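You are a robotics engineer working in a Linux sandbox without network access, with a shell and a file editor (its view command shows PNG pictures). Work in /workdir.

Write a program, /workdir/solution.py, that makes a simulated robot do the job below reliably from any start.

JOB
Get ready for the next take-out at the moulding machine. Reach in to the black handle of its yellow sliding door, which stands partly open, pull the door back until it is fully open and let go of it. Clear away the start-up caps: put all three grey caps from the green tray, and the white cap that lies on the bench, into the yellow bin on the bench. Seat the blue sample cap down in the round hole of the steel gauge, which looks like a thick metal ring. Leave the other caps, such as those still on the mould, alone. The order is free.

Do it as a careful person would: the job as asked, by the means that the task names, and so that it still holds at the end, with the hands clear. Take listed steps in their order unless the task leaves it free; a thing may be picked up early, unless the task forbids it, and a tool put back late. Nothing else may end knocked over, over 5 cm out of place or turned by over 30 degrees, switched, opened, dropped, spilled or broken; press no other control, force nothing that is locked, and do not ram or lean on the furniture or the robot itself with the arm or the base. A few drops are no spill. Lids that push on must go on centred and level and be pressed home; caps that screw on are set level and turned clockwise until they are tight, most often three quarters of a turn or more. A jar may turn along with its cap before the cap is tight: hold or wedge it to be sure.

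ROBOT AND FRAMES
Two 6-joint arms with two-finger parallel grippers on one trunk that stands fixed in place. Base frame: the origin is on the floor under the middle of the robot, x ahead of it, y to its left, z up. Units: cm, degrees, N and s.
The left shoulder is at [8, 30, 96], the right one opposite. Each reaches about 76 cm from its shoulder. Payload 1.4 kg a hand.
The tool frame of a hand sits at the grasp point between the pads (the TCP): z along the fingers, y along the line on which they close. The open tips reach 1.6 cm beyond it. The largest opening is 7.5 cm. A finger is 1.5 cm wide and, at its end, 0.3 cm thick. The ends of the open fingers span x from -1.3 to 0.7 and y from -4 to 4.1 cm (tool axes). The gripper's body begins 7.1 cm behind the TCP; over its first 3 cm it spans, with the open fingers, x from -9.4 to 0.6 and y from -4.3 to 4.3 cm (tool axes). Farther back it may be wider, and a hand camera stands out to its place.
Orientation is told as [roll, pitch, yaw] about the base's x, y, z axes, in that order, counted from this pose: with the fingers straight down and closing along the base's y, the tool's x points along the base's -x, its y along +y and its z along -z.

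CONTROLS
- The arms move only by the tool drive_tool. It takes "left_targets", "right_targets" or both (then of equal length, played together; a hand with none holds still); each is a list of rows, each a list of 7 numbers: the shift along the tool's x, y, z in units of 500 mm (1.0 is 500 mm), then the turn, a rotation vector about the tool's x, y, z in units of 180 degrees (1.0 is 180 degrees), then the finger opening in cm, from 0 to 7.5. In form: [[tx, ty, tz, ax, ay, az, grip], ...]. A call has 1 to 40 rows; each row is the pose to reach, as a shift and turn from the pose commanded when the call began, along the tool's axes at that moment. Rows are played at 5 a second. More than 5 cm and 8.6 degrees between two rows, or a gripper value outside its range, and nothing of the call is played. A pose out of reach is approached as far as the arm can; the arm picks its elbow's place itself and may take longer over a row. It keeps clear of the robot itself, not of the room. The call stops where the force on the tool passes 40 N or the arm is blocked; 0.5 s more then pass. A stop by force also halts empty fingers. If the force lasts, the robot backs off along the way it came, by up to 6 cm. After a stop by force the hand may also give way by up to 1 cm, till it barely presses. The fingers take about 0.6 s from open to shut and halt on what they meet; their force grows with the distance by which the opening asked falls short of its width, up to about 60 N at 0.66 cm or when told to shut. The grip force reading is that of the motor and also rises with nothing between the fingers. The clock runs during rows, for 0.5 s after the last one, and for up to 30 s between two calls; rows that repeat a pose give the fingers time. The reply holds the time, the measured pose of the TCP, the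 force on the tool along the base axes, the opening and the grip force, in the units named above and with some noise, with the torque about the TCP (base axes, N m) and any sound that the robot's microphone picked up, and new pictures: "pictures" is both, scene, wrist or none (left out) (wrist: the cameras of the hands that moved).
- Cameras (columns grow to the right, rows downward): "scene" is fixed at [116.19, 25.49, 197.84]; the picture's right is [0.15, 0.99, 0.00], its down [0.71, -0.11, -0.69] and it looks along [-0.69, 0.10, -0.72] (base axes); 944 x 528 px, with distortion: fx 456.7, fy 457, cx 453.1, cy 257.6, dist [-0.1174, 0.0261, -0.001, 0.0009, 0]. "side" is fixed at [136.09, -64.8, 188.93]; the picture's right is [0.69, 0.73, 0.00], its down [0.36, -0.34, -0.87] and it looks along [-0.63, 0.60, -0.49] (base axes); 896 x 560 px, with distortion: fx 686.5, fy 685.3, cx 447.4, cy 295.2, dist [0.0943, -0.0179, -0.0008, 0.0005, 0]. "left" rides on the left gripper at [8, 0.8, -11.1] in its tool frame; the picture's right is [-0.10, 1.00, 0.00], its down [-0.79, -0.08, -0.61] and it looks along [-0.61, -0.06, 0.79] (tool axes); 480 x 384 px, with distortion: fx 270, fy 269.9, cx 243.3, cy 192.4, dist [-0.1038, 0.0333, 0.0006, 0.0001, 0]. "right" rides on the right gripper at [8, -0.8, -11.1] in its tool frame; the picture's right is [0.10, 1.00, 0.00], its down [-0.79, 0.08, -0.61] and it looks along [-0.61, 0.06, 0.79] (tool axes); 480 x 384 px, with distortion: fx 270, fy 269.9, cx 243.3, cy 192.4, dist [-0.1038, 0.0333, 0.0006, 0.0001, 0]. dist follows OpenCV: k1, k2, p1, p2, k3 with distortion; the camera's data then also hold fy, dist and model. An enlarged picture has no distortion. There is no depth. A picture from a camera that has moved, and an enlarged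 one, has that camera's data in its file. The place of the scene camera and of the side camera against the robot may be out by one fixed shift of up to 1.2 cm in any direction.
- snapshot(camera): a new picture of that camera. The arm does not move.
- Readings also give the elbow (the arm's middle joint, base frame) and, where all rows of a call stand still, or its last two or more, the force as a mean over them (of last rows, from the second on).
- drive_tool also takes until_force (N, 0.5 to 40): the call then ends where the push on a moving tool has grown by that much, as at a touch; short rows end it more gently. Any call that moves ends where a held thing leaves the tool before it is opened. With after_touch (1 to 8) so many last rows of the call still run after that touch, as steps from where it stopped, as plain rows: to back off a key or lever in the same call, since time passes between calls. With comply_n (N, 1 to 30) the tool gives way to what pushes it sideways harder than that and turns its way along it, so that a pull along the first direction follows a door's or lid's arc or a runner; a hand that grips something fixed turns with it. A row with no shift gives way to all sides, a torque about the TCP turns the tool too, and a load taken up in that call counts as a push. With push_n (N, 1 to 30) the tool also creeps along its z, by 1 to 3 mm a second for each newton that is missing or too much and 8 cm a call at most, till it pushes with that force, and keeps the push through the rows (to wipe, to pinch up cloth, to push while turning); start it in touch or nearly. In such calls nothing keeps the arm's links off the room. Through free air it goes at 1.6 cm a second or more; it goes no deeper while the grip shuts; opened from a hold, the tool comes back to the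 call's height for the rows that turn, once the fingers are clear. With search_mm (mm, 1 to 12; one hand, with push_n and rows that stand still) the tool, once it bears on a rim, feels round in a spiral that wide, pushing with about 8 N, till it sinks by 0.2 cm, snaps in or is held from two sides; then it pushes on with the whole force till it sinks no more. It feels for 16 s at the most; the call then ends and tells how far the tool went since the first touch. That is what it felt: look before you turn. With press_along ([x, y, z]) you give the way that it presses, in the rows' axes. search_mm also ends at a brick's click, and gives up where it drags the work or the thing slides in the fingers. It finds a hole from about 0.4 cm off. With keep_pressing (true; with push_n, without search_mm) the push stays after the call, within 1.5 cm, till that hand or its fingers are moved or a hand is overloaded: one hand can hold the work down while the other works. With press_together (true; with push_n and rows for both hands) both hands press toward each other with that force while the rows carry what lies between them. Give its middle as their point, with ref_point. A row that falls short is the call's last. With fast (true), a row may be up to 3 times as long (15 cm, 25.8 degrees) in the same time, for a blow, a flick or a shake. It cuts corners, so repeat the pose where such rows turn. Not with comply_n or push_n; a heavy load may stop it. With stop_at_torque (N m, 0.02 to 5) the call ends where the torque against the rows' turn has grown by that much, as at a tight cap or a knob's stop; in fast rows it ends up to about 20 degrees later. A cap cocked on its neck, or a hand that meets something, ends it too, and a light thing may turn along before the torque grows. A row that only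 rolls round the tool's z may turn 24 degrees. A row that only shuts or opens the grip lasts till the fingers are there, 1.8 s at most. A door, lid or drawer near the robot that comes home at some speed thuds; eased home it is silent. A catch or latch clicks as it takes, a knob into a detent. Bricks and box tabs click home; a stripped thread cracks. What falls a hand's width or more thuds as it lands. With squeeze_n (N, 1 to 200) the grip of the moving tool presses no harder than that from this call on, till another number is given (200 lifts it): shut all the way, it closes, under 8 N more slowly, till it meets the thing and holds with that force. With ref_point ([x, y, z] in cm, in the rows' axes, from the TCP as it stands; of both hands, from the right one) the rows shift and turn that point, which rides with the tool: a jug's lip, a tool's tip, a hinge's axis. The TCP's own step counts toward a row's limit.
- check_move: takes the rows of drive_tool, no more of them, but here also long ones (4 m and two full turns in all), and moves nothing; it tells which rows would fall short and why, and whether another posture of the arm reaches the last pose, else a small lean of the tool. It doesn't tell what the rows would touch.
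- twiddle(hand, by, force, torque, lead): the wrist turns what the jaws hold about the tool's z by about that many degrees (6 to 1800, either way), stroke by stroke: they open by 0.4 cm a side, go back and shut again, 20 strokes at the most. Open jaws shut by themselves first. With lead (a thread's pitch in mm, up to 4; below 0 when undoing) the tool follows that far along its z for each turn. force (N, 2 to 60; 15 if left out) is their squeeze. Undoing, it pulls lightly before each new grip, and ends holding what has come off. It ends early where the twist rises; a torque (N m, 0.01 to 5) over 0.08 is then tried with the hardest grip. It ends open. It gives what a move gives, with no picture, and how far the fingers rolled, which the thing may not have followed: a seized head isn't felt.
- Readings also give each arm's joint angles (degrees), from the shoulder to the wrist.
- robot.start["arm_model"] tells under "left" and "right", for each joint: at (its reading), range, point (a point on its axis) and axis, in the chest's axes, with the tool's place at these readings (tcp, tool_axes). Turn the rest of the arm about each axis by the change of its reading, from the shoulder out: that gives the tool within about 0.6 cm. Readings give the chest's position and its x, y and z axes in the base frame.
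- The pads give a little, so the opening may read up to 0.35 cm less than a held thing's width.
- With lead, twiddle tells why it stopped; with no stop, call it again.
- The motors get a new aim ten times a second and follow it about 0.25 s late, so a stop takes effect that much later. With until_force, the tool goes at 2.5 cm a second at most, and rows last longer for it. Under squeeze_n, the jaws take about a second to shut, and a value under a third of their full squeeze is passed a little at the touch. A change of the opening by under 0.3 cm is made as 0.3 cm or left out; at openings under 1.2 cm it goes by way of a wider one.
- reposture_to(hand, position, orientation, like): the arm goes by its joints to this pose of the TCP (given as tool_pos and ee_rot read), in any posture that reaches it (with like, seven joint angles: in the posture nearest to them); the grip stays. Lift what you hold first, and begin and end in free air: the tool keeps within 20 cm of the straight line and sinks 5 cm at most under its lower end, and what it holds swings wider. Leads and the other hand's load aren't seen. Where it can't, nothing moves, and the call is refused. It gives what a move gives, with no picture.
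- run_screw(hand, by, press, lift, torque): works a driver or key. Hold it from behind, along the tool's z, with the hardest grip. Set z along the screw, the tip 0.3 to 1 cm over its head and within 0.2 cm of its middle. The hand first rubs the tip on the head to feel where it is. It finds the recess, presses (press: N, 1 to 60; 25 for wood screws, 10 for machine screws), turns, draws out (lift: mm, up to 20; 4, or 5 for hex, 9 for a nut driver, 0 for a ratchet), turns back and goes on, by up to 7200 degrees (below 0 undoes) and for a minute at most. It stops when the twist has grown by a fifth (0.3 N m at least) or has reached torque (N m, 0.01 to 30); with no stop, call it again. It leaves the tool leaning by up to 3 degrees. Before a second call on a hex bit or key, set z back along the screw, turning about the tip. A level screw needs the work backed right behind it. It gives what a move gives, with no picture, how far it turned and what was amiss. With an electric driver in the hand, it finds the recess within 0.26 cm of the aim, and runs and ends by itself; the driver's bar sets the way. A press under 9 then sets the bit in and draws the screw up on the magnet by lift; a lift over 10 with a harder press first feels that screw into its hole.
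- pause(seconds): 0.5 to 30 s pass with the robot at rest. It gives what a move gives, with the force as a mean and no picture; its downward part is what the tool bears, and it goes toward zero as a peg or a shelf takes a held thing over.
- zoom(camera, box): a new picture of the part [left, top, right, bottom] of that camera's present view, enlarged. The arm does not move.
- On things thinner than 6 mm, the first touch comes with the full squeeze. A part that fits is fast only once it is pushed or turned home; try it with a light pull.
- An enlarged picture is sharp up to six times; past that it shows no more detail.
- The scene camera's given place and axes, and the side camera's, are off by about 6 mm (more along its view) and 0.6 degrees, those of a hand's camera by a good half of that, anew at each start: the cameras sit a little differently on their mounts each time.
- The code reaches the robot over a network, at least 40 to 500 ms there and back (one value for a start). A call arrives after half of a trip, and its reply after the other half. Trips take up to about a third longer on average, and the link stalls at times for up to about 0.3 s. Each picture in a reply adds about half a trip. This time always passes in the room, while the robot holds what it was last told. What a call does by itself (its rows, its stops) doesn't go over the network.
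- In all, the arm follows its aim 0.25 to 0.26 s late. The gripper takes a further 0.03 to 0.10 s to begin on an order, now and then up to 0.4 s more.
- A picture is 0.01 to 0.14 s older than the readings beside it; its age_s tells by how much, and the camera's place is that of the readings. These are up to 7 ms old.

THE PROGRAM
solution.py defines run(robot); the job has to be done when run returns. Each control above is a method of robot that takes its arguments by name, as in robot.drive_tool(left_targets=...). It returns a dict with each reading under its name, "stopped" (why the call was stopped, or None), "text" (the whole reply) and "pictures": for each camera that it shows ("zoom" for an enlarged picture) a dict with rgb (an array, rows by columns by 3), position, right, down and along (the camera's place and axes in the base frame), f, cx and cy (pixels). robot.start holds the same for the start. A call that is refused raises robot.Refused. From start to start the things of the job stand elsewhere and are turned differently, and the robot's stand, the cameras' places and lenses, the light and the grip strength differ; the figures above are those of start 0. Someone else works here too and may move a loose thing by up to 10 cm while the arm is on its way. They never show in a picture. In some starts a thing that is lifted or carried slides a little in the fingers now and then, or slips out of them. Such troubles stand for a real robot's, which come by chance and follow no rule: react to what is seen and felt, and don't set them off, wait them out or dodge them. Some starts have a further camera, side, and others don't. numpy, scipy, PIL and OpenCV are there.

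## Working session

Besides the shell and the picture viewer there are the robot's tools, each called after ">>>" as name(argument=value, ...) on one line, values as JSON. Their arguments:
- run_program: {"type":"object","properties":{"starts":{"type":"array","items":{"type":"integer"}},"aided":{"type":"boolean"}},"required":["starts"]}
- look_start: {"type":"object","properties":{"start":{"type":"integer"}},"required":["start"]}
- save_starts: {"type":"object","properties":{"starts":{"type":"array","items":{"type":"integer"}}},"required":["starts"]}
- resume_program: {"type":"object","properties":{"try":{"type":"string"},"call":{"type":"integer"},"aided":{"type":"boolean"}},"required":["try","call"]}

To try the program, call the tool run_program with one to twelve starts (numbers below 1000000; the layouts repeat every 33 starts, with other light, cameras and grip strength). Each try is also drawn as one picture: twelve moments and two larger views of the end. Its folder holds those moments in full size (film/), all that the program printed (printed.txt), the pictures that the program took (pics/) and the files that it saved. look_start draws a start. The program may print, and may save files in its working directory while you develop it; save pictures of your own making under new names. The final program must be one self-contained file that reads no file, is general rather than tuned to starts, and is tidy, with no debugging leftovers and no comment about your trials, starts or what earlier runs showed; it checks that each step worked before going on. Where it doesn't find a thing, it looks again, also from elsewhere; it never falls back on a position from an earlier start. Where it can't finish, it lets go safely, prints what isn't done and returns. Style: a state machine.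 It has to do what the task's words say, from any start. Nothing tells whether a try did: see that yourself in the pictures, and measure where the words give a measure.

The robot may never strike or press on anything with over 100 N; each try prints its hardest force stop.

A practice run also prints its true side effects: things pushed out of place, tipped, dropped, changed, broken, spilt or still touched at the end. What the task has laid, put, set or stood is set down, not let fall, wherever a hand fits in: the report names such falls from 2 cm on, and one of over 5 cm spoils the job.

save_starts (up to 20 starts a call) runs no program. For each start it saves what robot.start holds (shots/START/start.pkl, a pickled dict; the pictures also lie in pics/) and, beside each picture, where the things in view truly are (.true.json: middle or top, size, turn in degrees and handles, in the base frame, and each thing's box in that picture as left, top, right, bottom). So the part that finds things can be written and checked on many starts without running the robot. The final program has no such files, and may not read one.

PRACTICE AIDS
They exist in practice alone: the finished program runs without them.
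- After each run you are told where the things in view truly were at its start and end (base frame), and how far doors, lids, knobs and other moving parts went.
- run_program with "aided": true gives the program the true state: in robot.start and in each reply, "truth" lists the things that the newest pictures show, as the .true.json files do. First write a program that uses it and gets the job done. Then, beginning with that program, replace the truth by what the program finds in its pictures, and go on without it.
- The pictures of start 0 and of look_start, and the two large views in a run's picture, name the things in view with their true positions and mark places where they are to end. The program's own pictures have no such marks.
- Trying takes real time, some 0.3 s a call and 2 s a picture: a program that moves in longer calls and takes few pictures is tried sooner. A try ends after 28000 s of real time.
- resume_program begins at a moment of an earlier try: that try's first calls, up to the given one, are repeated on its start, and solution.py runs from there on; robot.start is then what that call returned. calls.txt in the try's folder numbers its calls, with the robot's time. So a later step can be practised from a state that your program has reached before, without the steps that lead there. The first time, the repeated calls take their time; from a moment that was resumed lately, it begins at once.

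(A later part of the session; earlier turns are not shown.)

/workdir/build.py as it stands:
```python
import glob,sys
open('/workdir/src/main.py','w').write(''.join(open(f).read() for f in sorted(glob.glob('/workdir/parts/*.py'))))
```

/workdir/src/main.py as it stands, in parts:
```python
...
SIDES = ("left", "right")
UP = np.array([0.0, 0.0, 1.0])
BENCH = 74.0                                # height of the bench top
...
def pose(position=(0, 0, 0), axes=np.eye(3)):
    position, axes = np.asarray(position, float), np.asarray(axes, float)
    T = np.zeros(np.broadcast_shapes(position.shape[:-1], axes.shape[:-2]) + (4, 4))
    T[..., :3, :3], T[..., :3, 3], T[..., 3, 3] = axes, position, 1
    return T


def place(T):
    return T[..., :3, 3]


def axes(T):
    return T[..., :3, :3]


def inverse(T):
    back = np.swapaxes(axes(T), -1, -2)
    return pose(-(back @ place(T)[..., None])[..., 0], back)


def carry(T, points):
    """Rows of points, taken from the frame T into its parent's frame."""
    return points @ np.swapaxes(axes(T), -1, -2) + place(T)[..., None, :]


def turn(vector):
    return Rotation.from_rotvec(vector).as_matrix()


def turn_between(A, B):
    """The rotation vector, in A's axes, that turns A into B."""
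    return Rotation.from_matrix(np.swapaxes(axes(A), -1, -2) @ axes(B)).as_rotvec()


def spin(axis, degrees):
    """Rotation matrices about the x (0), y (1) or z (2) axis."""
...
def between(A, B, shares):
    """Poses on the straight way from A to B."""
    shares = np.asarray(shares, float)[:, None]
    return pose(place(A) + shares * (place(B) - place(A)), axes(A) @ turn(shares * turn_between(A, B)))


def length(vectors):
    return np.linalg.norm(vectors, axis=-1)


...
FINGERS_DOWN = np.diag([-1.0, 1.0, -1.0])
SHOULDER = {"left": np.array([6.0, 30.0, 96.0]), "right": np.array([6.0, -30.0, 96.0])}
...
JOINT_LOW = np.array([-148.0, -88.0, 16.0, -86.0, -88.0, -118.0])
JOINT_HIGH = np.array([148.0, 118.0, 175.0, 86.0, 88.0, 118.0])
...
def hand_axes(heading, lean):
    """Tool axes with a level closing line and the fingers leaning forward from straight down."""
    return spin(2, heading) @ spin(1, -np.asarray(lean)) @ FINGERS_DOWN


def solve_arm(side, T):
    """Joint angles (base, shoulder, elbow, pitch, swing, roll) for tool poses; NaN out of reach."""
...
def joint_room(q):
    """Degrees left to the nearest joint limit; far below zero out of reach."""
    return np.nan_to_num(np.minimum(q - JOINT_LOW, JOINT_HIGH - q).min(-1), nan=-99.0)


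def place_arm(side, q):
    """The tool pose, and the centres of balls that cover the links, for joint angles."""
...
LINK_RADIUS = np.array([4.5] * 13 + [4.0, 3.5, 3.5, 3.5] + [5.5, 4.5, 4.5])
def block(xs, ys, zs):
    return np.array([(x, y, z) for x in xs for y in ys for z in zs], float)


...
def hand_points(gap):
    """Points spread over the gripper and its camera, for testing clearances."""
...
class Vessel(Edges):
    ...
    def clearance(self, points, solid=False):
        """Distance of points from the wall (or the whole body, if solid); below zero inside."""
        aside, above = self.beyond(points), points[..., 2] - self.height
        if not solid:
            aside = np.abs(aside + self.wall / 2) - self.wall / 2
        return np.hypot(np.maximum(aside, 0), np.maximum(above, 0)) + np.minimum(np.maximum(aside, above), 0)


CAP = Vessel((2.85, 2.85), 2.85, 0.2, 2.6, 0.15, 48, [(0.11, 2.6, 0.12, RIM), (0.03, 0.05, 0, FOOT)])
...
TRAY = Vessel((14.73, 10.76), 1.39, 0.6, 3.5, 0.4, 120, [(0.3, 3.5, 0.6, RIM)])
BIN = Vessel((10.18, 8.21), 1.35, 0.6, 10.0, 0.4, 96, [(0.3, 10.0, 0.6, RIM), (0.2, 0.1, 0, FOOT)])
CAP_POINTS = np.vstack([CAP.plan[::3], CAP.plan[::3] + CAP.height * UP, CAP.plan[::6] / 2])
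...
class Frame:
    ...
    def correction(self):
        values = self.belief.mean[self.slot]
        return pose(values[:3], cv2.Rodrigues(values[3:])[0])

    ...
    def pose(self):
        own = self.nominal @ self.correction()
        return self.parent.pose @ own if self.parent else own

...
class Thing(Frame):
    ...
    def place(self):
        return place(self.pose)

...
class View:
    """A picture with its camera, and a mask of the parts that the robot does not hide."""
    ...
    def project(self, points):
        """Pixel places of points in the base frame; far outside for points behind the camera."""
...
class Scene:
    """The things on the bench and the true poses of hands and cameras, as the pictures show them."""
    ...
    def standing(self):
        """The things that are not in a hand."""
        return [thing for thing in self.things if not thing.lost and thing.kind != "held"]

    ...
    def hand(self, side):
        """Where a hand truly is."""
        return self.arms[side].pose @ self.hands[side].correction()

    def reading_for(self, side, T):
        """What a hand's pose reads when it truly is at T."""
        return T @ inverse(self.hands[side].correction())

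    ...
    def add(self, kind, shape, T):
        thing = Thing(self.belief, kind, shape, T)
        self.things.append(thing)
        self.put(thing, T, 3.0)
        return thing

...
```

```bash
cd /workdir/parts; cat > 5_arm.py <<'E'


# ----------------------------------------------------------------------------- driving an arm

FRICTION_LAG = np.array([0.15, 0.65, 0.48, 0.25, 0.35, 0.27])     # degrees by which each joint trails its aim


class Arm:
    """One arm: its readings, and moves along joint paths that make up for the joints' friction."""

    def __init__(self, robot, side):
        self.robot, self.side = robot, side
        self.read(robot.start)
        self.aim, self.aim_known, self.grip = self.pose, False, self.gap
        self.lag, self.bias = FRICTION_LAG.copy(), np.zeros(6)

    def read(self, reply):
        self.reply, side = reply, self.side
        turned = Rotation.from_euler("xyz", reply[f"{side}_ee_rot"], degrees=True).as_matrix()
        self.pose = pose(reply[f"{side}_tool_pos"], turned @ FINGERS_DOWN)
        self.gap, self.force = reply[f"{side}_finger_gap"], np.array(reply[f"{side}_wrist_force"])
        read = reply[f"{side}_joint angles"]
        sign = -1 if side == "left" else 1
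        coarse = np.array([sign * read[0], read[1], read[3], read[4], sign * (90 - read[5]), sign * read[6]])
        fine = solve_arm(side, self.pose)
        self.joints = fine if np.abs(fine - coarse).max() < 0.5 else coarse

    def anchor(self):
        """In free air, command the present pose outright, so that the aim is known exactly again."""
        if not self.aim_known:
            reply, side, here = self.reply, self.side, self.pose
            try:
                self.read(self.robot.reposture_to(hand=side, position=list(reply[f"{side}_tool_pos"]),
                                                  orientation=list(reply[f"{side}_ee_rot"]),
                                                  like=list(reply[f"{side}_joint angles"])))
                self.aim, self.aim_known = here, True
            except self.robot.Refused:
                pass

    def drive(self, aims, grip=None, **options):
        """Play one row for each aim; tells whether all were played."""
        self.grip = self.grip if grip is None else grip
        for first in range(0, len(aims), 40):
            part = np.array(aims[first:first + 40])
            rows = np.c_[place(inverse(self.aim) @ part) / 50, turn_between(self.aim, part) / np.pi,
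                         np.full(len(part), self.grip)]
            self.read(self.robot.drive_tool(**{f"{self.side}_targets": rows.tolist()}, **options))
            if self.reply["stopped"]:
                self.aim, self.aim_known = self.pose, False
                return False
            self.aim = part[-1]
        return True

    def follow(self, legs, step=3.0, grip=None, free=True):
        """Go along legs (joint paths), easing in and out of each, by at most step cm a row."""
        path = [self.joints]
        for leg in legs:
            leg = np.vstack([path[-1], leg])
            poses = place_arm(self.side, leg)[0]
            way = np.r_[0, np.cumsum(np.maximum(length(np.diff(place(poses), axis=0)) / step,
                                                length(turn_between(poses[:-1], poses[1:])) / 0.1) + 1e-6)]
            shares = np.linspace(0, 1, int(1.3 * way[-1]) + 2)[1:]
            shares = (shares + shares ** 2 * (3 - 2 * shares)) / 2
            path += list(np.stack([np.interp(shares * way[-1], way, column) for column in leg.T], 1))
        sense, joints = np.zeros(6), []
        for before, after in zip(path, path[1:]):
            sense = np.clip(sense + (after - before) / 0.12, -1, 1)
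            joints.append(np.clip(after + self.bias + sense * self.lag, JOINT_LOW - 1, JOINT_HIGH + 1))
        aims = list(place_arm(self.side, np.array(joints))[0])
        ease = length(place(aims[0]) - place(self.aim)) / 4 + length(turn_between(self.aim, aims[0])) / 0.13
        aims = list(between(self.aim, aims[0], np.linspace(0, 1, int(ease) + 2)[1:-1])) + aims if ease > 1 else aims
        done = self.drive(aims + aims[-1:], grip)
        if done and free and self.aim_known:
            short = np.clip(path[-1] - self.joints, -0.5, 0.5) * (np.abs(sense) == 1)
            self.bias = np.clip(self.bias + 0.15 * short, -0.6, 0.6)
            self.lag = np.clip(self.lag + 0.15 * short * sense, 0.3 * FRICTION_LAG, 2 * FRICTION_LAG)
        return done

    def line(self, start, goal):
        """The joint path of a straight way between two poses, or None if it leaves the reach."""
        path = solve_arm(self.side, between(start, goal, np.linspace(0, 1, int(length(place(goal) - place(start))) + 3)[1:]))
        return path if joint_room(path).min() > -1 else None

    def go(self, goal, step=1.0, grip=None, free=True):
        """Go straight to a pose."""
        path = self.line(self.pose, goal)
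        return path is not None and self.follow([path], step, grip, free)

    def settle(self, goal, tolerance=0.15, tries=3):
        """Correct the last millimetres to a pose."""
        for _ in range(tries):
            if length(place(goal) - place(self.pose)) > tolerance:
                self.go(goal)

    def open(self, gap):
        self.drive([self.aim] * 4, gap)

    def shut(self, squeeze):
        self.drive([self.aim] * 5, 0.0, squeeze_n=squeeze)
E
cat > 6_plan.py <<'E'


# ----------------------------------------------------------------------------- planning

FAR = 5.0                                                   # clearances are not told apart beyond this
TRUNK = np.array([[-10.0, -44.0, 0.0], [18.5, 44.0, 89.5]])     # a box round the robot's own stand


def search(cost, low, high, count=1200, rounds=5):
    """The cheapest point of a box and its cost, by sampling that closes in on the best few."""
    rng, low, high = np.random.default_rng(0), np.array(low, float), np.array(high, float)
    points = rng.uniform(low, high, (count, len(low)))
    costs = cost(points)
    for k in range(rounds):
        best = np.argsort(costs)[:16 // (k + 1) + 1]
        near = np.repeat(points[best], count // 4 // len(best), 0)
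        near = np.clip(near + rng.normal(size=near.shape) * (high - low) * 0.08 * 0.6 ** k, low, high)
        points, costs = np.vstack([points[best], near]), np.r_[costs[best], cost(near)]
    return points[costs.argmin()], costs.min()


def lack(value, wanted):
    """The square of the share by which a value falls short of what is wanted."""
    return np.maximum(1 - value / wanted, 0) ** 2


def lifted(side, T, rise):
    """Poses straight above the given ones, leaning further forward where the arm needs it to reach."""
    outward = (place(T) - SHOULDER[side]) * (1, 1, 0)
    hinge = np.cross(outward / length(outward)[..., None], UP)
    tries = np.array([pose(place(T) + np.multiply.outer(rise, UP), turn(hinge * np.radians(extra)) @ axes(T))
                      for extra in (0, 3, 6, 10, 15, 22, 30)])
    room = np.minimum(joint_room(solve_arm(side, tries)), 5)
    return np.take_along_axis(tries, room.argmax(0)[None, ..., None, None], 0)[0]


class Planner:
    """Finds poses and ways for one arm that it reaches and that keep clear of everything."""

    def __init__(self, scene, side):
        self.scene, self.side, self.arm = scene, side, scene.arms[side]

    def joints(self, T):
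        return solve_arm(self.side, self.scene.reading_for(self.side, T))

    def lifted(self, T, rise):
        return lifted(self.side, self.scene.reading_for(self.side, T), rise) @ self.scene.hands[self.side].correction()

    def point_room(self, points, skip=(), solid=False):
        """Least distance of each row of points from the things, the machine and the robot's stand."""
        points = points.astype(np.float32)
        x, y, z = np.moveaxis(points, -1, 0)
        outside = np.maximum(np.maximum(x - TRUNK[1, 0], np.abs(y) - TRUNK[1, 1]), z - TRUNK[1, 2])
        room = np.minimum(outside, FAR)
        if self.scene.door and self.scene.door not in skip:
            room = np.minimum(room, self.scene.door.clearance(points))
        for thing in self.scene.standing():
            if thing not in skip:
                (cx, cy, cz), span = thing.place, length(thing.shape.half) + FAR
                near = (z < cz + thing.shape.height + FAR) & (np.abs(x - cx) < span) & (np.abs(y - cy) < span)
                local = carry(inverse(thing.pose).astype(np.float32), points[near])
                room[near] = np.minimum(room[near], thing.shape.clearance(local, solid and thing.shape is CAP))
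        return room.min(-1)

    def link_room(self, q):
        """Least distance of the arm's links from the machine, the bench things and the other arm."""
        balls, other = place_arm(self.side, q)[1], self.scene.arms[SIDES[self.side == "left"]]
        room = balls[..., 2] - (BENCH + BIN.height)
        if self.scene.door:
            room = np.minimum(room, self.scene.door.clearance(balls))
        theirs = np.vstack([place_arm(other.side, other.joints)[1], carry(other.pose, np.array([[-3, 0, -4.0]]))])
        room = np.minimum(room, length(balls[..., None, :] - theirs).min(-1) - 12)
        return np.minimum((room - LINK_RADIUS).min(-1), FAR)

    def room(self, T, gap, held=None, skip=(), bench=0.0):
        """Clearance of the arm at hand poses, with a cap at the pose `held` in the hand; below zero out of reach."""
        q = self.joints(T)
        room = np.full(len(T), -9.0)
        ok = joint_room(q) > 0
        if ok.any():
            points = carry(T[ok], hand_points(round(gap * 2) / 2))
            room[ok] = np.minimum.reduce([self.point_room(points, skip), self.link_room(q[ok]),
                                          points[..., 2].min(-1) - BENCH + bench])
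            if held is not None:
                points = carry(T[ok] @ held, CAP_POINTS)
                room[ok] = np.minimum.reduce([room[ok], self.point_room(points, skip, solid=True),
                                              points[..., 2].min(-1) - BENCH + bench])
        return room

    def strain(self, T):
        """A cost for postures near the limits of the joints; very high beyond them."""
        q = self.joints(T)
        room = joint_room(q)
        return np.where(room > 1.5, 2 * lack(room, 16) + np.nan_to_num(q[:, 4] / 60) ** 2 + np.nan_to_num(q[:, 5] / 110) ** 2, 500)

    def route(self, goal, gap, held=None, skip=()):
        """Legs of a clear way from the present pose to a goal, going over things where needed; None if there is none."""
        here = self.scene.hand(self.side)
        ends = self.room(np.array([here, goal]), gap, held, skip)
        best = (-np.inf, None)
        rises = sorted(((a, b) for a in (0, 3, 6, 10, 15) for b in (0, 3, 6, 10, 15)), key=sum)
        for detour in (False, True):
            for first, last in rises:
                up, down = self.lifted(here, float(first)), self.lifted(goal, float(last))
                stops = [self.arm.joints, self.joints(up), self.joints(down), self.joints(goal)]
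                if detour:
                    stops.insert(2, np.r_[(stops[1][0] + stops[2][0]) / 2, 0, 85, 50, 0, 0])
                if joint_room(np.array(stops[1:])).min() < 0:
                    continue
                legs = [np.linspace(a, b, int(np.abs(b - a).max() / 1.5) + 3)[1:] for a, b in zip(stops, stops[1:])
                        if np.abs(b - a).max() > 0.6] or [stops[-1][None]]
                poses = place_arm(self.side, np.vstack(legs))[0] @ self.scene.hands[self.side].correction()
                wanted = np.minimum.reduce([np.full(len(poses), 2.2)] + [
                    min(end, 2.2) - 0.3 + 0.25 * length((place(poses) - place(T))[:, :2]) for end, T in zip(ends, (here, goal))])
                spare = (self.room(poses, gap, held, skip) - wanted).min()
                if spare >= 0:
                    return legs
                best = max(best, (spare, legs), key=lambda option: option[0])
        return best[1] if best[0] > -0.8 else None

    def lookout(self, point, gap, held=None, distance=27.0, aside=0.0):
        """A hand pose from which the camera sees a point well, as steeply as the reach allows."""
        mount = self.scene.cameras[self.side].correction()
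        mount = self.scene.cameras[self.side].nominal @ mount
        bearing = np.degrees(np.arctan2(*(point - SHOULDER[self.side])[1::-1]))

        def poses(x):
            R = hand_axes(x[:, 0], x[:, 1])
            sight = R @ (-np.sin(0.28), 0, np.cos(0.28))
            return pose(point - x[:, 2:] * sight - R @ place(mount), R)

        def cost(x):
            T = poses(x)
            return (self.strain(T) + 30 * lack(self.room(T, gap, held), 4.5) + (x[:, 1] / 25) ** 2
                    + ((x[:, 0] - bearing - aside) / 25) ** 2 + ((x[:, 2] - distance) / 6) ** 2)

        x, least = search(cost, (bearing - 60, -20, distance - 5), (bearing + 60, 50, distance + 25), 400, 3)
        return poses(x[None])[0] if least < 40 else None
E
cd /workdir; python3 build.py; cat > src/rec.py <<'E'
import pickle,time,numpy as np
class Rec:
    """development wrapper that records every call"""
    def __init__(s,robot): s.robot=robot;s.start=robot.start;s.Refused=robot.Refused;s.log=[('start',{},robot.start)]
    def __getattr__(s,name):
        def call(**kw):
            r=getattr(s.robot,name)(**kw);s.log.append((name,kw,r));return r
        return call
    def note(s,*a): s.log.append(('note',a,{}))
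    def save(s): pickle.dump(s.log,open('log.pkl','wb'))
E
cat > solution.py <<'E'
import sys; sys.path.insert(0,'/workdir/src')
from main import *
from rec import Rec
def run(robot):
    robot=Rec(robot)
    try: go(robot)
    finally: robot.save()
def go(robot):
    arms={h:Arm(robot,h) for h in SIDES};L,R=arms['left'],arms['right'];sc=Scene(robot.start,arms)
    def fol(a,q,**k):
        a.follow([np.linspace(a.joints,q,20)[1:]],**k);robot.note('q',a.side,q,a.joints,place_arm(a.side,a.joints)[0],a.aim,a.lag.copy(),a.bias.copy())
    def zoom(cam,P):
        v=View(robot.start['pictures'][cam],sc.cameras[cam]);u=v.project(P);h,w=v.free.shape
        robot.zoom(camera=cam,box=[int(max(u[:,0].min(),0)),int(max(u[:,1].min(),0)),int(min(u[:,0].max(),w)),int(min(u[:,1].max(),h))])
    L.anchor();R.anchor()
    fol(R,np.array([-50,-10,80,60,0,0.]))
    fol(L,solve_arm('left',pose((36,26,114),hand_axes(42,65))));robot.snapshot(camera='left')
    T=robot.start['truth'];H=np.array([t for t in T if 'door' in t['name']][0]['handles'][0])
    for cam in('scene','side'): zoom(cam,block((24,82),(-32,min(H[1],62)),(74,82)))
    az=55 if H[0]<60 else 35
    for d,a,lean in((22,az,80),(12,az,90 if H[0]<60 else 98)):
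        Rr=hand_axes(a,lean);fol(L,solve_arm('left',pose(H-d*Rr[:,2]-[0,0,2],Rr)));robot.snapshot(camera='left')
    fol(L,solve_arm('left',pose((36,26,114),hand_axes(20,45))))
    sc.door=type('D',(),dict(wall=H[1]+3,clearance=lambda s,p:np.minimum(H[1]+3-p[...,1],np.hypot(np.hypot(p[...,0]-H[0],p[...,1]-H[1]),np.maximum(110-p[...,2],0))-2)))()
    for t in T:
        S={'green cap tray':TRAY,'yellow regrind bin':BIN}.get(t['name'])
        if S: sc.add('tray' if S is TRAY else 'bin',S,pose(t['centre'],spin(2,t['yaw'])))
    caps=sorted([t['centre'] for t in T if t['name']=='ribbed cap' and t['centre'][2]<80],key=lambda c:c[1])
    g=lambda n:[t['centre'] for t in T if t['name']==n][0]
    for h,P in(('left',caps[-1]),('left',g('cup gauge')),('left',caps[2]),('left',g('yellow regrind bin')),('left',None),('right',caps[0]),('right',g('yellow regrind bin'))):
        a=arms[h];pl=Planner(sc,h)
        if P is None: fol(a,np.array([0,-10,80,60,0,0.]));continue
        G=pl.lookout(np.array(P),7.5);legs=None if G is None else pl.route(G,7.5)
        if legs is None: print('no way',h,P,G is None);continue
        a.follow(legs);robot.note('q',a.side,legs[-1][-1],a.joints,a.pose,a.aim,a.lag.copy(),a.bias.copy());robot.snapshot(camera=h)
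    print(np.round([L.lag,L.bias],2).tolist())
E
```

```text
(no output)
```

>>> run_program(starts=[1,3,9,10,14,22,29,31], aided=true)

```text
start 1: the program ran to its end; ended at 51 s after 25 calls; force stops 0; side effects: none; picture: runs/012_start1/film.png
truly, at the start (base frame, cm): yellow safety door middle [6.4, 55.6, 151.0], slid to 50.0 (shut 0.0, open 82.0); ribbed cap middle [47.0, 25.6, 75.7], turned 0.0 degrees; yellow regrind bin middle [60.9, -8.5, 79.0], turned 60.0 degrees; ribbed cap middle [53.5, 25.9, 75.7], turned 40.0 degrees; ribbed cap middle [47.2, 19.1, 75.7], turned 80.0 degrees; ribbed cap middle [49.9, 35.5, 75.3], turned 180.0 degrees; bore of the cup gauge top [59.0, 39.1, 74.4], turned 0.0 degrees; ribbed cap middle [38.5, -11.9, 75.3], turned -171.0 degrees; green cap tray middle [57.0, 20.1, 75.7], turned 0.0 degrees; cup gauge middle [59.0, 39.1, 75.0], turned 0.0 degrees; left bench drawer middle [65.0, -6.7, 61.6], slid to 0.0 (shut 0.0, open 36.0)
truly, at the end (base frame, cm): yellow safety door middle [6.4, 55.6, 151.0], slid to 50.0 (shut 0.0, open 82.0); ribbed cap middle [47.0, 25.6, 75.7], turned 0.0 degrees; yellow regrind bin middle [60.9, -8.5, 79.0], turned 60.0 degrees; ribbed cap middle [53.5, 25.9, 75.7], turned 40.0 degrees; ribbed cap middle [47.2, 19.1, 75.7], turned 80.0 degrees; ribbed cap middle [49.9, 35.5, 75.3], turned 180.0 degrees; bore of the cup gauge top [59.0, 39.1, 74.4], turned 0.0 degrees; ribbed cap middle [38.5, -11.9, 75.3], turned -171.0 degrees; left bench drawer middle [65.0, -6.7, 61.6], slid to 0.0 (shut 0.0, open 36.0); green cap tray middle [57.0, 20.1, 75.7], turned 0.0 degrees
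truly, parts that move: yellow safety door slides from 0 (shut) to 820 (open) mm: 500 at the start, 500 to 500 on the way, 500 at the end; left bench drawer slides from 0 (shut) to 360 (open) mm: 0 at the start, 0 to 0 on the way, 0 at the end; mould cleaner spray button slides from 0 (shut) to 3 (open) mm: -0 at the start, -0 to -0 on the way, -0 at the end
[[0.17, 0.65, 0.47, 0.08, 0.27, 0.23], [-0.01, 0.09, -0.07, 0.02, 0.11, -0.0]]

start 3: the program ran to its end; ended at 53 s after 25 calls; force stops 0; side effects: none; picture: runs/012_start3/film.png
truly, at the start (base frame, cm): yellow safety door middle [1.4, 70.6, 151.0], slid to 50.0 (shut 0.0, open 82.0); ribbed cap middle [38.1, 37.5, 75.7], turned 0.0 degrees; yellow regrind bin middle [58.3, 9.1, 79.0], turned 6.0 degrees; ribbed cap middle [44.6, 37.8, 75.7], turned 40.0 degrees; ribbed cap middle [38.3, 31.0, 75.7], turned 80.0 degrees; ribbed cap middle [35.7, 60.6, 75.3], turned -158.0 degrees; bore of the cup gauge top [50.1, 51.0, 74.4], turned 0.0 degrees; ribbed cap middle [30.7, -1.7, 75.3], turned -180.0 degrees; green cap tray middle [48.1, 32.0, 75.7], turned 0.0 degrees; cup gauge middle [50.1, 51.0, 75.0], turned 0.0 degrees; left bench drawer middle [60.0, 8.3, 61.6], slid to 0.0 (shut 0.0, open 36.0)
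truly, at the end (base frame, cm): yellow safety door middle [1.4, 70.6, 151.0], slid to 50.0 (shut 0.0, open 82.0); ribbed cap middle [38.1, 37.5, 75.7], turned 0.0 degrees; yellow regrind bin middle [58.3, 9.1, 79.0], turned 6.0 degrees; ribbed cap middle [44.6, 37.8, 75.7], turned 40.0 degrees; ribbed cap middle [38.3, 31.0, 75.7], turned 80.0 degrees; ribbed cap middle [35.7, 60.6, 75.3], turned -158.0 degrees; bore of the cup gauge top [50.1, 51.0, 74.4], turned 0.0 degrees; ribbed cap middle [30.7, -1.7, 75.3], turned -180.0 degrees; green cap tray middle [48.1, 32.0, 75.7], turned 0.0 degrees; left bench drawer middle [60.0, 8.3, 61.6], slid to 0.0 (shut 0.0, open 36.0)
truly, parts that move: yellow safety door slides from 0 (shut) to 820 (open) mm: 500 at the start, 500 to 500 on the way, 500 at the end; left bench drawer slides from 0 (shut) to 360 (open) mm: 0 at the start, 0 to 0 on the way, 0 at the end
[[0.14, 0.48, 0.27, 0.16, 0.27, 0.29], [-0.02, 0.02, 0.09, -0.1, 0.06, -0.12]]

start 9: the program ran to its end; ended at 49 s after 25 calls; force stops 0; side effects: none; picture: runs/012_start9/film.png
truly, at the start (base frame, cm): yellow safety door middle [26.4, 45.6, 151.0], slid to 50.0 (shut 0.0, open 82.0); ribbed cap middle [60.2, 12.5, 75.7], turned 0.0 degrees; yellow regrind bin middle [76.3, -20.8, 79.0], turned -55.0 degrees; ribbed cap middle [66.7, 12.8, 75.7], turned 40.0 degrees; ribbed cap middle [60.4, 6.0, 75.7], turned 80.0 degrees; ribbed cap middle [54.7, 36.2, 75.3], turned 42.0 degrees; bore of the cup gauge top [72.2, 26.0, 74.4], turned 0.0 degrees; ribbed cap middle [57.4, -22.6, 75.3], turned 160.0 degrees; cup gauge middle [72.2, 26.0, 75.0], turned 0.0 degrees; green cap tray middle [70.2, 7.0, 75.7], turned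 0.0 degrees
truly, at the end (base frame, cm): yellow safety door middle [26.4, 45.6, 151.0], slid to 50.0 (shut 0.0, open 82.0); ribbed cap middle [60.2, 12.5, 75.7], turned 0.0 degrees; yellow regrind bin middle [76.3, -20.8, 79.0], turned -55.0 degrees; ribbed cap middle [66.7, 12.8, 75.7], turned 40.0 degrees; ribbed cap middle [60.4, 6.0, 75.7], turned 80.0 degrees; ribbed cap middle [54.7, 36.2, 75.3], turned 42.0 degrees; bore of the cup gauge top [72.2, 26.0, 74.4], turned 0.0 degrees; ribbed cap middle [57.4, -22.6, 75.3], turned 160.0 degrees; green cap tray middle [70.2, 7.0, 75.7], turned 0.0 degrees; left bench drawer middle [85.0, -16.7, 61.6], slid to 0.0 (shut 0.0, open 36.0)
truly, parts that move: yellow safety door slides from 0 (shut) to 820 (open) mm: 500 at the start, 500 to 500 on the way, 500 at the end; left bench drawer slides from 0 (shut) to 360 (open) mm: 0 at the start, 0 to 0 on the way, 0 at the end
[[0.21, 0.38, 0.22, 0.46, 0.27, 0.36], [0.02, -0.08, 0.22, -0.2, -0.01, 0.01]]

start 10: the program crashed; ended at 2 s after 3 calls; force stops 0; side effects: none; picture: runs/012_start10/film.png
truly, at the start (base frame, cm): yellow safety door middle [1.4, 70.6, 151.0], slid to 50.0 (shut 0.0, open 82.0); ribbed cap middle [42.0, 32.5, 75.7], turned 0.0 degrees; yellow regrind bin middle [59.8, 6.3, 79.0], turned 0.0 degrees; ribbed cap middle [48.5, 32.8, 75.7], turned 40.0 degrees; ribbed cap middle [42.2, 26.0, 75.7], turned 80.0 degrees; ribbed cap middle [41.4, 55.8, 75.3], turned 13.0 degrees; bore of the cup gauge top [54.0, 46.0, 74.4], turned 0.0 degrees; ribbed cap middle [32.9, 13.0, 75.3], turned -88.0 degrees; green cap tray middle [52.0, 27.0, 75.7], turned 0.0 degrees; cup gauge middle [54.0, 46.0, 75.0],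 turned 0.0 degrees; left bench drawer middle [60.0, 8.3, 61.6], slid to 0.0 (shut 0.0, open 36.0)
truly, at the end (base frame, cm): yellow safety door middle [1.4, 70.6, 151.0], slid to 50.0 (shut 0.0, open 82.0); ribbed cap middle [42.0, 32.5, 75.7], turned 0.0 degrees; yellow regrind bin middle [59.8, 6.3, 79.0], turned 0.0 degrees; ribbed cap middle [48.5, 32.8, 75.7], turned 40.0 degrees; ribbed cap middle [42.2, 26.0, 75.7], turned 80.0 degrees; ribbed cap middle [41.4, 55.8, 75.3], turned 13.0 degrees; bore of the cup gauge top [54.0, 46.0, 74.4], turned 0.0 degrees; ribbed cap middle [32.9, 13.0, 75.3], turned -88.0 degrees; green cap tray middle [52.0, 27.0, 75.7], turned 0.0 degrees; cup gauge middle [54.0, 46.0, 75.0], turned 0.0 degrees; left bench drawer middle [60.0, 8.3, 61.6], slid to 0.0 (shut 0.0, open 36.0)
truly, parts that move: yellow safety door slides from 0 (shut) to 820 (open) mm: 500 at the start, 500 to 500 on the way, 500 at the end; left bench drawer slides from 0 (shut) to 360 (open) mm: 0 at the start, 0 to 0 on the way, 0 at the end
Traceback (most recent call last):
  File "solution.py", line 6, in run
    try: go(robot)
         ~~^^^^^^^
  File "solution.py", line 16, in go
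    fol(R,np.array([-50,-10,80,60,0,0.]))
    ~~~^^^^^^^^^^^^^^^^^^^^^^^^^^^^^^^^^^
  File "solution.py", line 11, in fol
    a.follow([np.linspace(a.joints,q,20)[1:]],**k);robot.note('q',a.side,q,a.joints,place_arm(a.side,a.joints)[0],a.aim,a.lag.copy(),a.bias.copy())
    ~~~~~~~~^^^^^^^^^^^^^^^^^^^^^^^^^^^^^^^^^^^^^^
  File "/workdir/src/main.py", line 902, in follow
    done = self.drive(aims + aims[-1:], grip)
  File "/workdir/src/main.py", line 877, in drive
    self.read(self.robot.drive_tool(**{f"{self.side}_targets": rows.tolist()}, **options))
              ~~~~~~~~~~~~~~~~~~~~~^^^^^^^^^^^^^^^^^^^^^^^^^^^^^^^^^^^^^^^^^^^^^^^^^^^^^^
  File "/workdir/src/rec.py", line 7, in call
    r=getattr(s.robot,name)(**kw);s.log.append((name,kw,r));return r
Refused: 7.51 is not a number from 0 to 7.5

start 14: the program ran to its end; ended at 57 s after 25 calls; force stops 0; side effects: none; picture: runs/012_start14/film.png
truly, at the start (base frame, cm): yellow safety door middle [6.4, 55.6, 151.0], slid to 50.0 (shut 0.0, open 82.0); ribbed cap middle [39.6, 22.5, 75.7], turned 0.0 degrees; yellow regrind bin middle [58.4, -7.2, 79.0], turned -146.0 degrees; ribbed cap middle [46.1, 22.8, 75.7], turned 40.0 degrees; ribbed cap middle [39.8, 16.0, 75.7], turned 80.0 degrees; ribbed cap middle [41.4, 47.4, 75.3], turned 14.0 degrees; bore of the cup gauge top [51.6, 36.0, 74.4], turned 0.0 degrees; ribbed cap middle [34.0, 0.9, 75.3], turned 4.0 degrees; cup gauge middle [51.6, 36.0, 75.0], turned 0.0 degrees; green cap tray middle [49.6, 17.0, 75.7], turned 0.0 degrees; left bench drawer middle [65.0, -6.7, 61.6], slid to 0.0 (shut 0.0, open 36.0)
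truly, at the end (base frame, cm): yellow safety door middle [6.4, 55.6, 151.0], slid to 50.0 (shut 0.0, open 82.0); ribbed cap middle [39.6, 22.5, 75.7], turned 0.0 degrees; yellow regrind bin middle [58.4, -7.2, 79.0], turned -146.0 degrees; ribbed cap middle [46.1, 22.8, 75.7], turned 40.0 degrees; ribbed cap middle [39.8, 16.0, 75.7], turned 80.0 degrees; ribbed cap middle [41.4, 47.4, 75.3], turned 14.0 degrees; bore of the cup gauge top [51.6, 36.0, 74.4], turned 0.0 degrees; ribbed cap middle [34.0, 0.9, 75.3], turned 4.0 degrees; green cap tray middle [49.6, 17.0, 75.7], turned 0.0 degrees; cup gauge middle [51.6, 36.0, 75.0], turned 0.0 degrees
truly, parts that move: yellow safety door slides from 0 (shut) to 820 (open) mm: 500 at the start, 500 to 500 on the way, 500 at the end; left bench drawer slides from 0 (shut) to 360 (open) mm: 0 at the start, 0 to 0 on the way, 0 at the end
[[0.26, 0.45, 0.31, 0.3, 0.24, 0.15], [0.01, 0.02, -0.14, 0.02, 0.07, -0.02]]

start 22: the program ran to its end; ended at 53 s after 25 calls; force stops 0; side effects: none; picture: runs/012_start22/film.png
truly, at the start (base frame, cm): yellow safety door middle [1.4, 70.6, 151.0], slid to 50.0 (shut 0.0, open 82.0); ribbed cap middle [47.4, 37.5, 75.7], turned 0.0 degrees; yellow regrind bin middle [75.8, 6.1, 79.0], turned 152.0 degrees; ribbed cap middle [53.9, 37.8, 75.7], turned 40.0 degrees; ribbed cap middle [47.6, 31.0, 75.7], turned 80.0 degrees; ribbed cap middle [46.8, 61.3, 75.3], turned 162.0 degrees; bore of the cup gauge top [59.4, 51.0, 74.4], turned 0.0 degrees; ribbed cap middle [41.3, -0.7, 75.3], turned 113.0 degrees; green cap tray middle [57.4, 32.0, 75.7], turned 0.0 degrees; cup gauge middle [59.4, 51.0, 75.0], turned 0.0 degrees; left bench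 drawer middle [60.0, 8.3, 61.6], slid to 0.0 (shut 0.0, open 36.0)
truly, at the end (base frame, cm): yellow safety door middle [1.4, 70.6, 151.0], slid to 50.0 (shut 0.0, open 82.0); ribbed cap middle [47.4, 37.5, 75.7], turned 0.0 degrees; yellow regrind bin middle [75.8, 6.1, 79.0], turned 152.0 degrees; ribbed cap middle [53.9, 37.8, 75.7], turned 40.0 degrees; ribbed cap middle [47.6, 31.0, 75.7], turned 80.0 degrees; ribbed cap middle [46.8, 61.3, 75.3], turned 162.0 degrees; bore of the cup gauge top [59.4, 51.0, 74.4], turned 0.0 degrees; ribbed cap middle [41.3, -0.7, 75.3], turned 113.0 degrees; left bench drawer middle [60.0, 8.3, 61.6], slid to 0.0 (shut 0.0, open 36.0); green cap tray middle [57.4, 32.0, 75.7], turned 0.0 degrees
truly, parts that move: yellow safety door slides from 0 (shut) to 820 (open) mm: 500 at the start, 500 to 500 on the way, 500 at the end; left bench drawer slides from 0 (shut) to 360 (open) mm: 0 at the start, 0 to 0 on the way, 0 at the end; mould cleaner spray button slides from 0 (shut) to 3 (open) mm: -0 at the start, -0 to -0 on the way, -0 at the end
[[0.14, 0.41, 0.2, 0.34, 0.27, 0.28], [-0.0, 0.02, -0.1, 0.01, 0.02, -0.04]]

start 29: the program ran to its end; ended at 48 s after 25 calls; force stops 0; side effects: none; picture: runs/012_start29/film.png
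truly, at the start (base frame, cm): yellow safety door middle [21.4, 60.6, 151.0], slid to 50.0 (shut 0.0, open 82.0); ribbed cap middle [62.0, 20.4, 75.7], turned 0.0 degrees; yellow regrind bin middle [73.6, -7.1, 79.0], turned -4.0 degrees; ribbed cap middle [68.5, 20.7, 75.7], turned 40.0 degrees; ribbed cap middle [62.2, 13.9, 75.7], turned 80.0 degrees; ribbed cap middle [61.5, 47.4, 75.3], turned -45.0 degrees; bore of the cup gauge top [74.0, 33.9, 74.4], turned 0.0 degrees; ribbed cap middle [50.0, -13.9, 75.3], turned 0.0 degrees; cup gauge middle [74.0, 33.9, 75.0], turned 0.0 degrees; green cap tray middle [72.0, 14.9, 75.7], turned 0.0 degrees
truly, at the end (base frame, cm): yellow safety door middle [21.4, 60.6, 151.0], slid to 50.0 (shut 0.0, open 82.0); ribbed cap middle [62.0, 20.4, 75.7], turned 0.0 degrees; yellow regrind bin middle [73.6, -7.1, 79.0], turned -4.0 degrees; ribbed cap middle [68.5, 20.7, 75.7], turned 40.0 degrees; ribbed cap middle [62.2, 13.9, 75.7], turned 80.0 degrees; ribbed cap middle [61.5, 47.4, 75.3], turned -45.0 degrees; bore of the cup gauge top [74.0, 33.9, 74.4], turned 0.0 degrees; ribbed cap middle [50.0, -13.9, 75.3], turned 0.0 degrees; green cap tray middle [72.0, 14.9, 75.7], turned 0.0 degrees; left bench drawer middle [80.0, -1.7, 61.6], slid to 0.0 (shut 0.0, open 36.0)
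truly, parts that move: yellow safety door slides from 0 (shut) to 820 (open) mm: 500 at the start, 500 to 500 on the way, 500 at the end; left bench drawer slides from 0 (shut) to 360 (open) mm: 0 at the start, 0 to 0 on the way, 0 at the end
[[0.13, 0.69, 0.63, 0.2, 0.22, 0.19], [-0.01, 0.1, -0.13, 0.03, 0.05, 0.06]]

start 31: the program ran to its end; ended at 49 s after 25 calls; force stops 0; side effects: none; picture: runs/012_start31/film.png
truly, at the start (base frame, cm): yellow safety door middle [1.4, 70.6, 151.0], slid to 50.0 (shut 0.0, open 82.0); ribbed cap middle [46.5, 37.5, 75.7], turned 0.0 degrees; yellow regrind bin middle [63.6, 6.3, 79.0], turned 19.0 degrees; ribbed cap middle [53.0, 37.8, 75.7], turned 40.0 degrees; ribbed cap middle [46.7, 31.0, 75.7], turned 80.0 degrees; ribbed cap middle [36.3, 39.3, 75.3], turned 153.0 degrees; bore of the cup gauge top [58.5, 51.0, 74.4], turned 0.0 degrees; ribbed cap middle [29.7, 13.8, 75.3], turned 150.0 degrees; green cap tray middle [56.5, 32.0, 75.7], turned 0.0 degrees; cup gauge middle [58.5, 51.0, 75.0], turned 0.0 degrees; left bench drawer middle [60.0, 8.3, 61.6], slid to 0.0 (shut 0.0, open 36.0)
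truly, at the end (base frame, cm): yellow safety door middle [1.4, 70.6, 151.0], slid to 50.0 (shut 0.0, open 82.0); ribbed cap middle [46.5, 37.5, 75.7], turned 0.0 degrees; yellow regrind bin middle [63.6, 6.3, 79.0], turned 19.0 degrees; ribbed cap middle [53.0, 37.8, 75.7], turned 40.0 degrees; ribbed cap middle [46.7, 31.0, 75.7], turned 80.0 degrees; ribbed cap middle [36.3, 39.3, 75.3], turned 153.0 degrees; bore of the cup gauge top [58.5, 51.0, 74.4], turned 0.0 degrees; ribbed cap middle [29.7, 13.8, 75.3], turned 150.0 degrees; green cap tray middle [56.5, 32.0, 75.7], turned 0.0 degrees
truly, parts that move: yellow safety door slides from 0 (shut) to 820 (open) mm: 500 at the start, 500 to 500 on the way, 500 at the end; left bench drawer slides from 0 (shut) to 360 (open) mm: 0 at the start, 0 to 0 on the way, 0 at the end; mould cleaner spray button slides from 0 (shut) to 3 (open) mm: -0 at the start, -0 to -0 on the way, -0 at the end
[[0.17, 0.64, 0.35, 0.31, 0.27, 0.14], [0.04, 0.08, -0.03, -0.01, -0.05, 0.03]]
```

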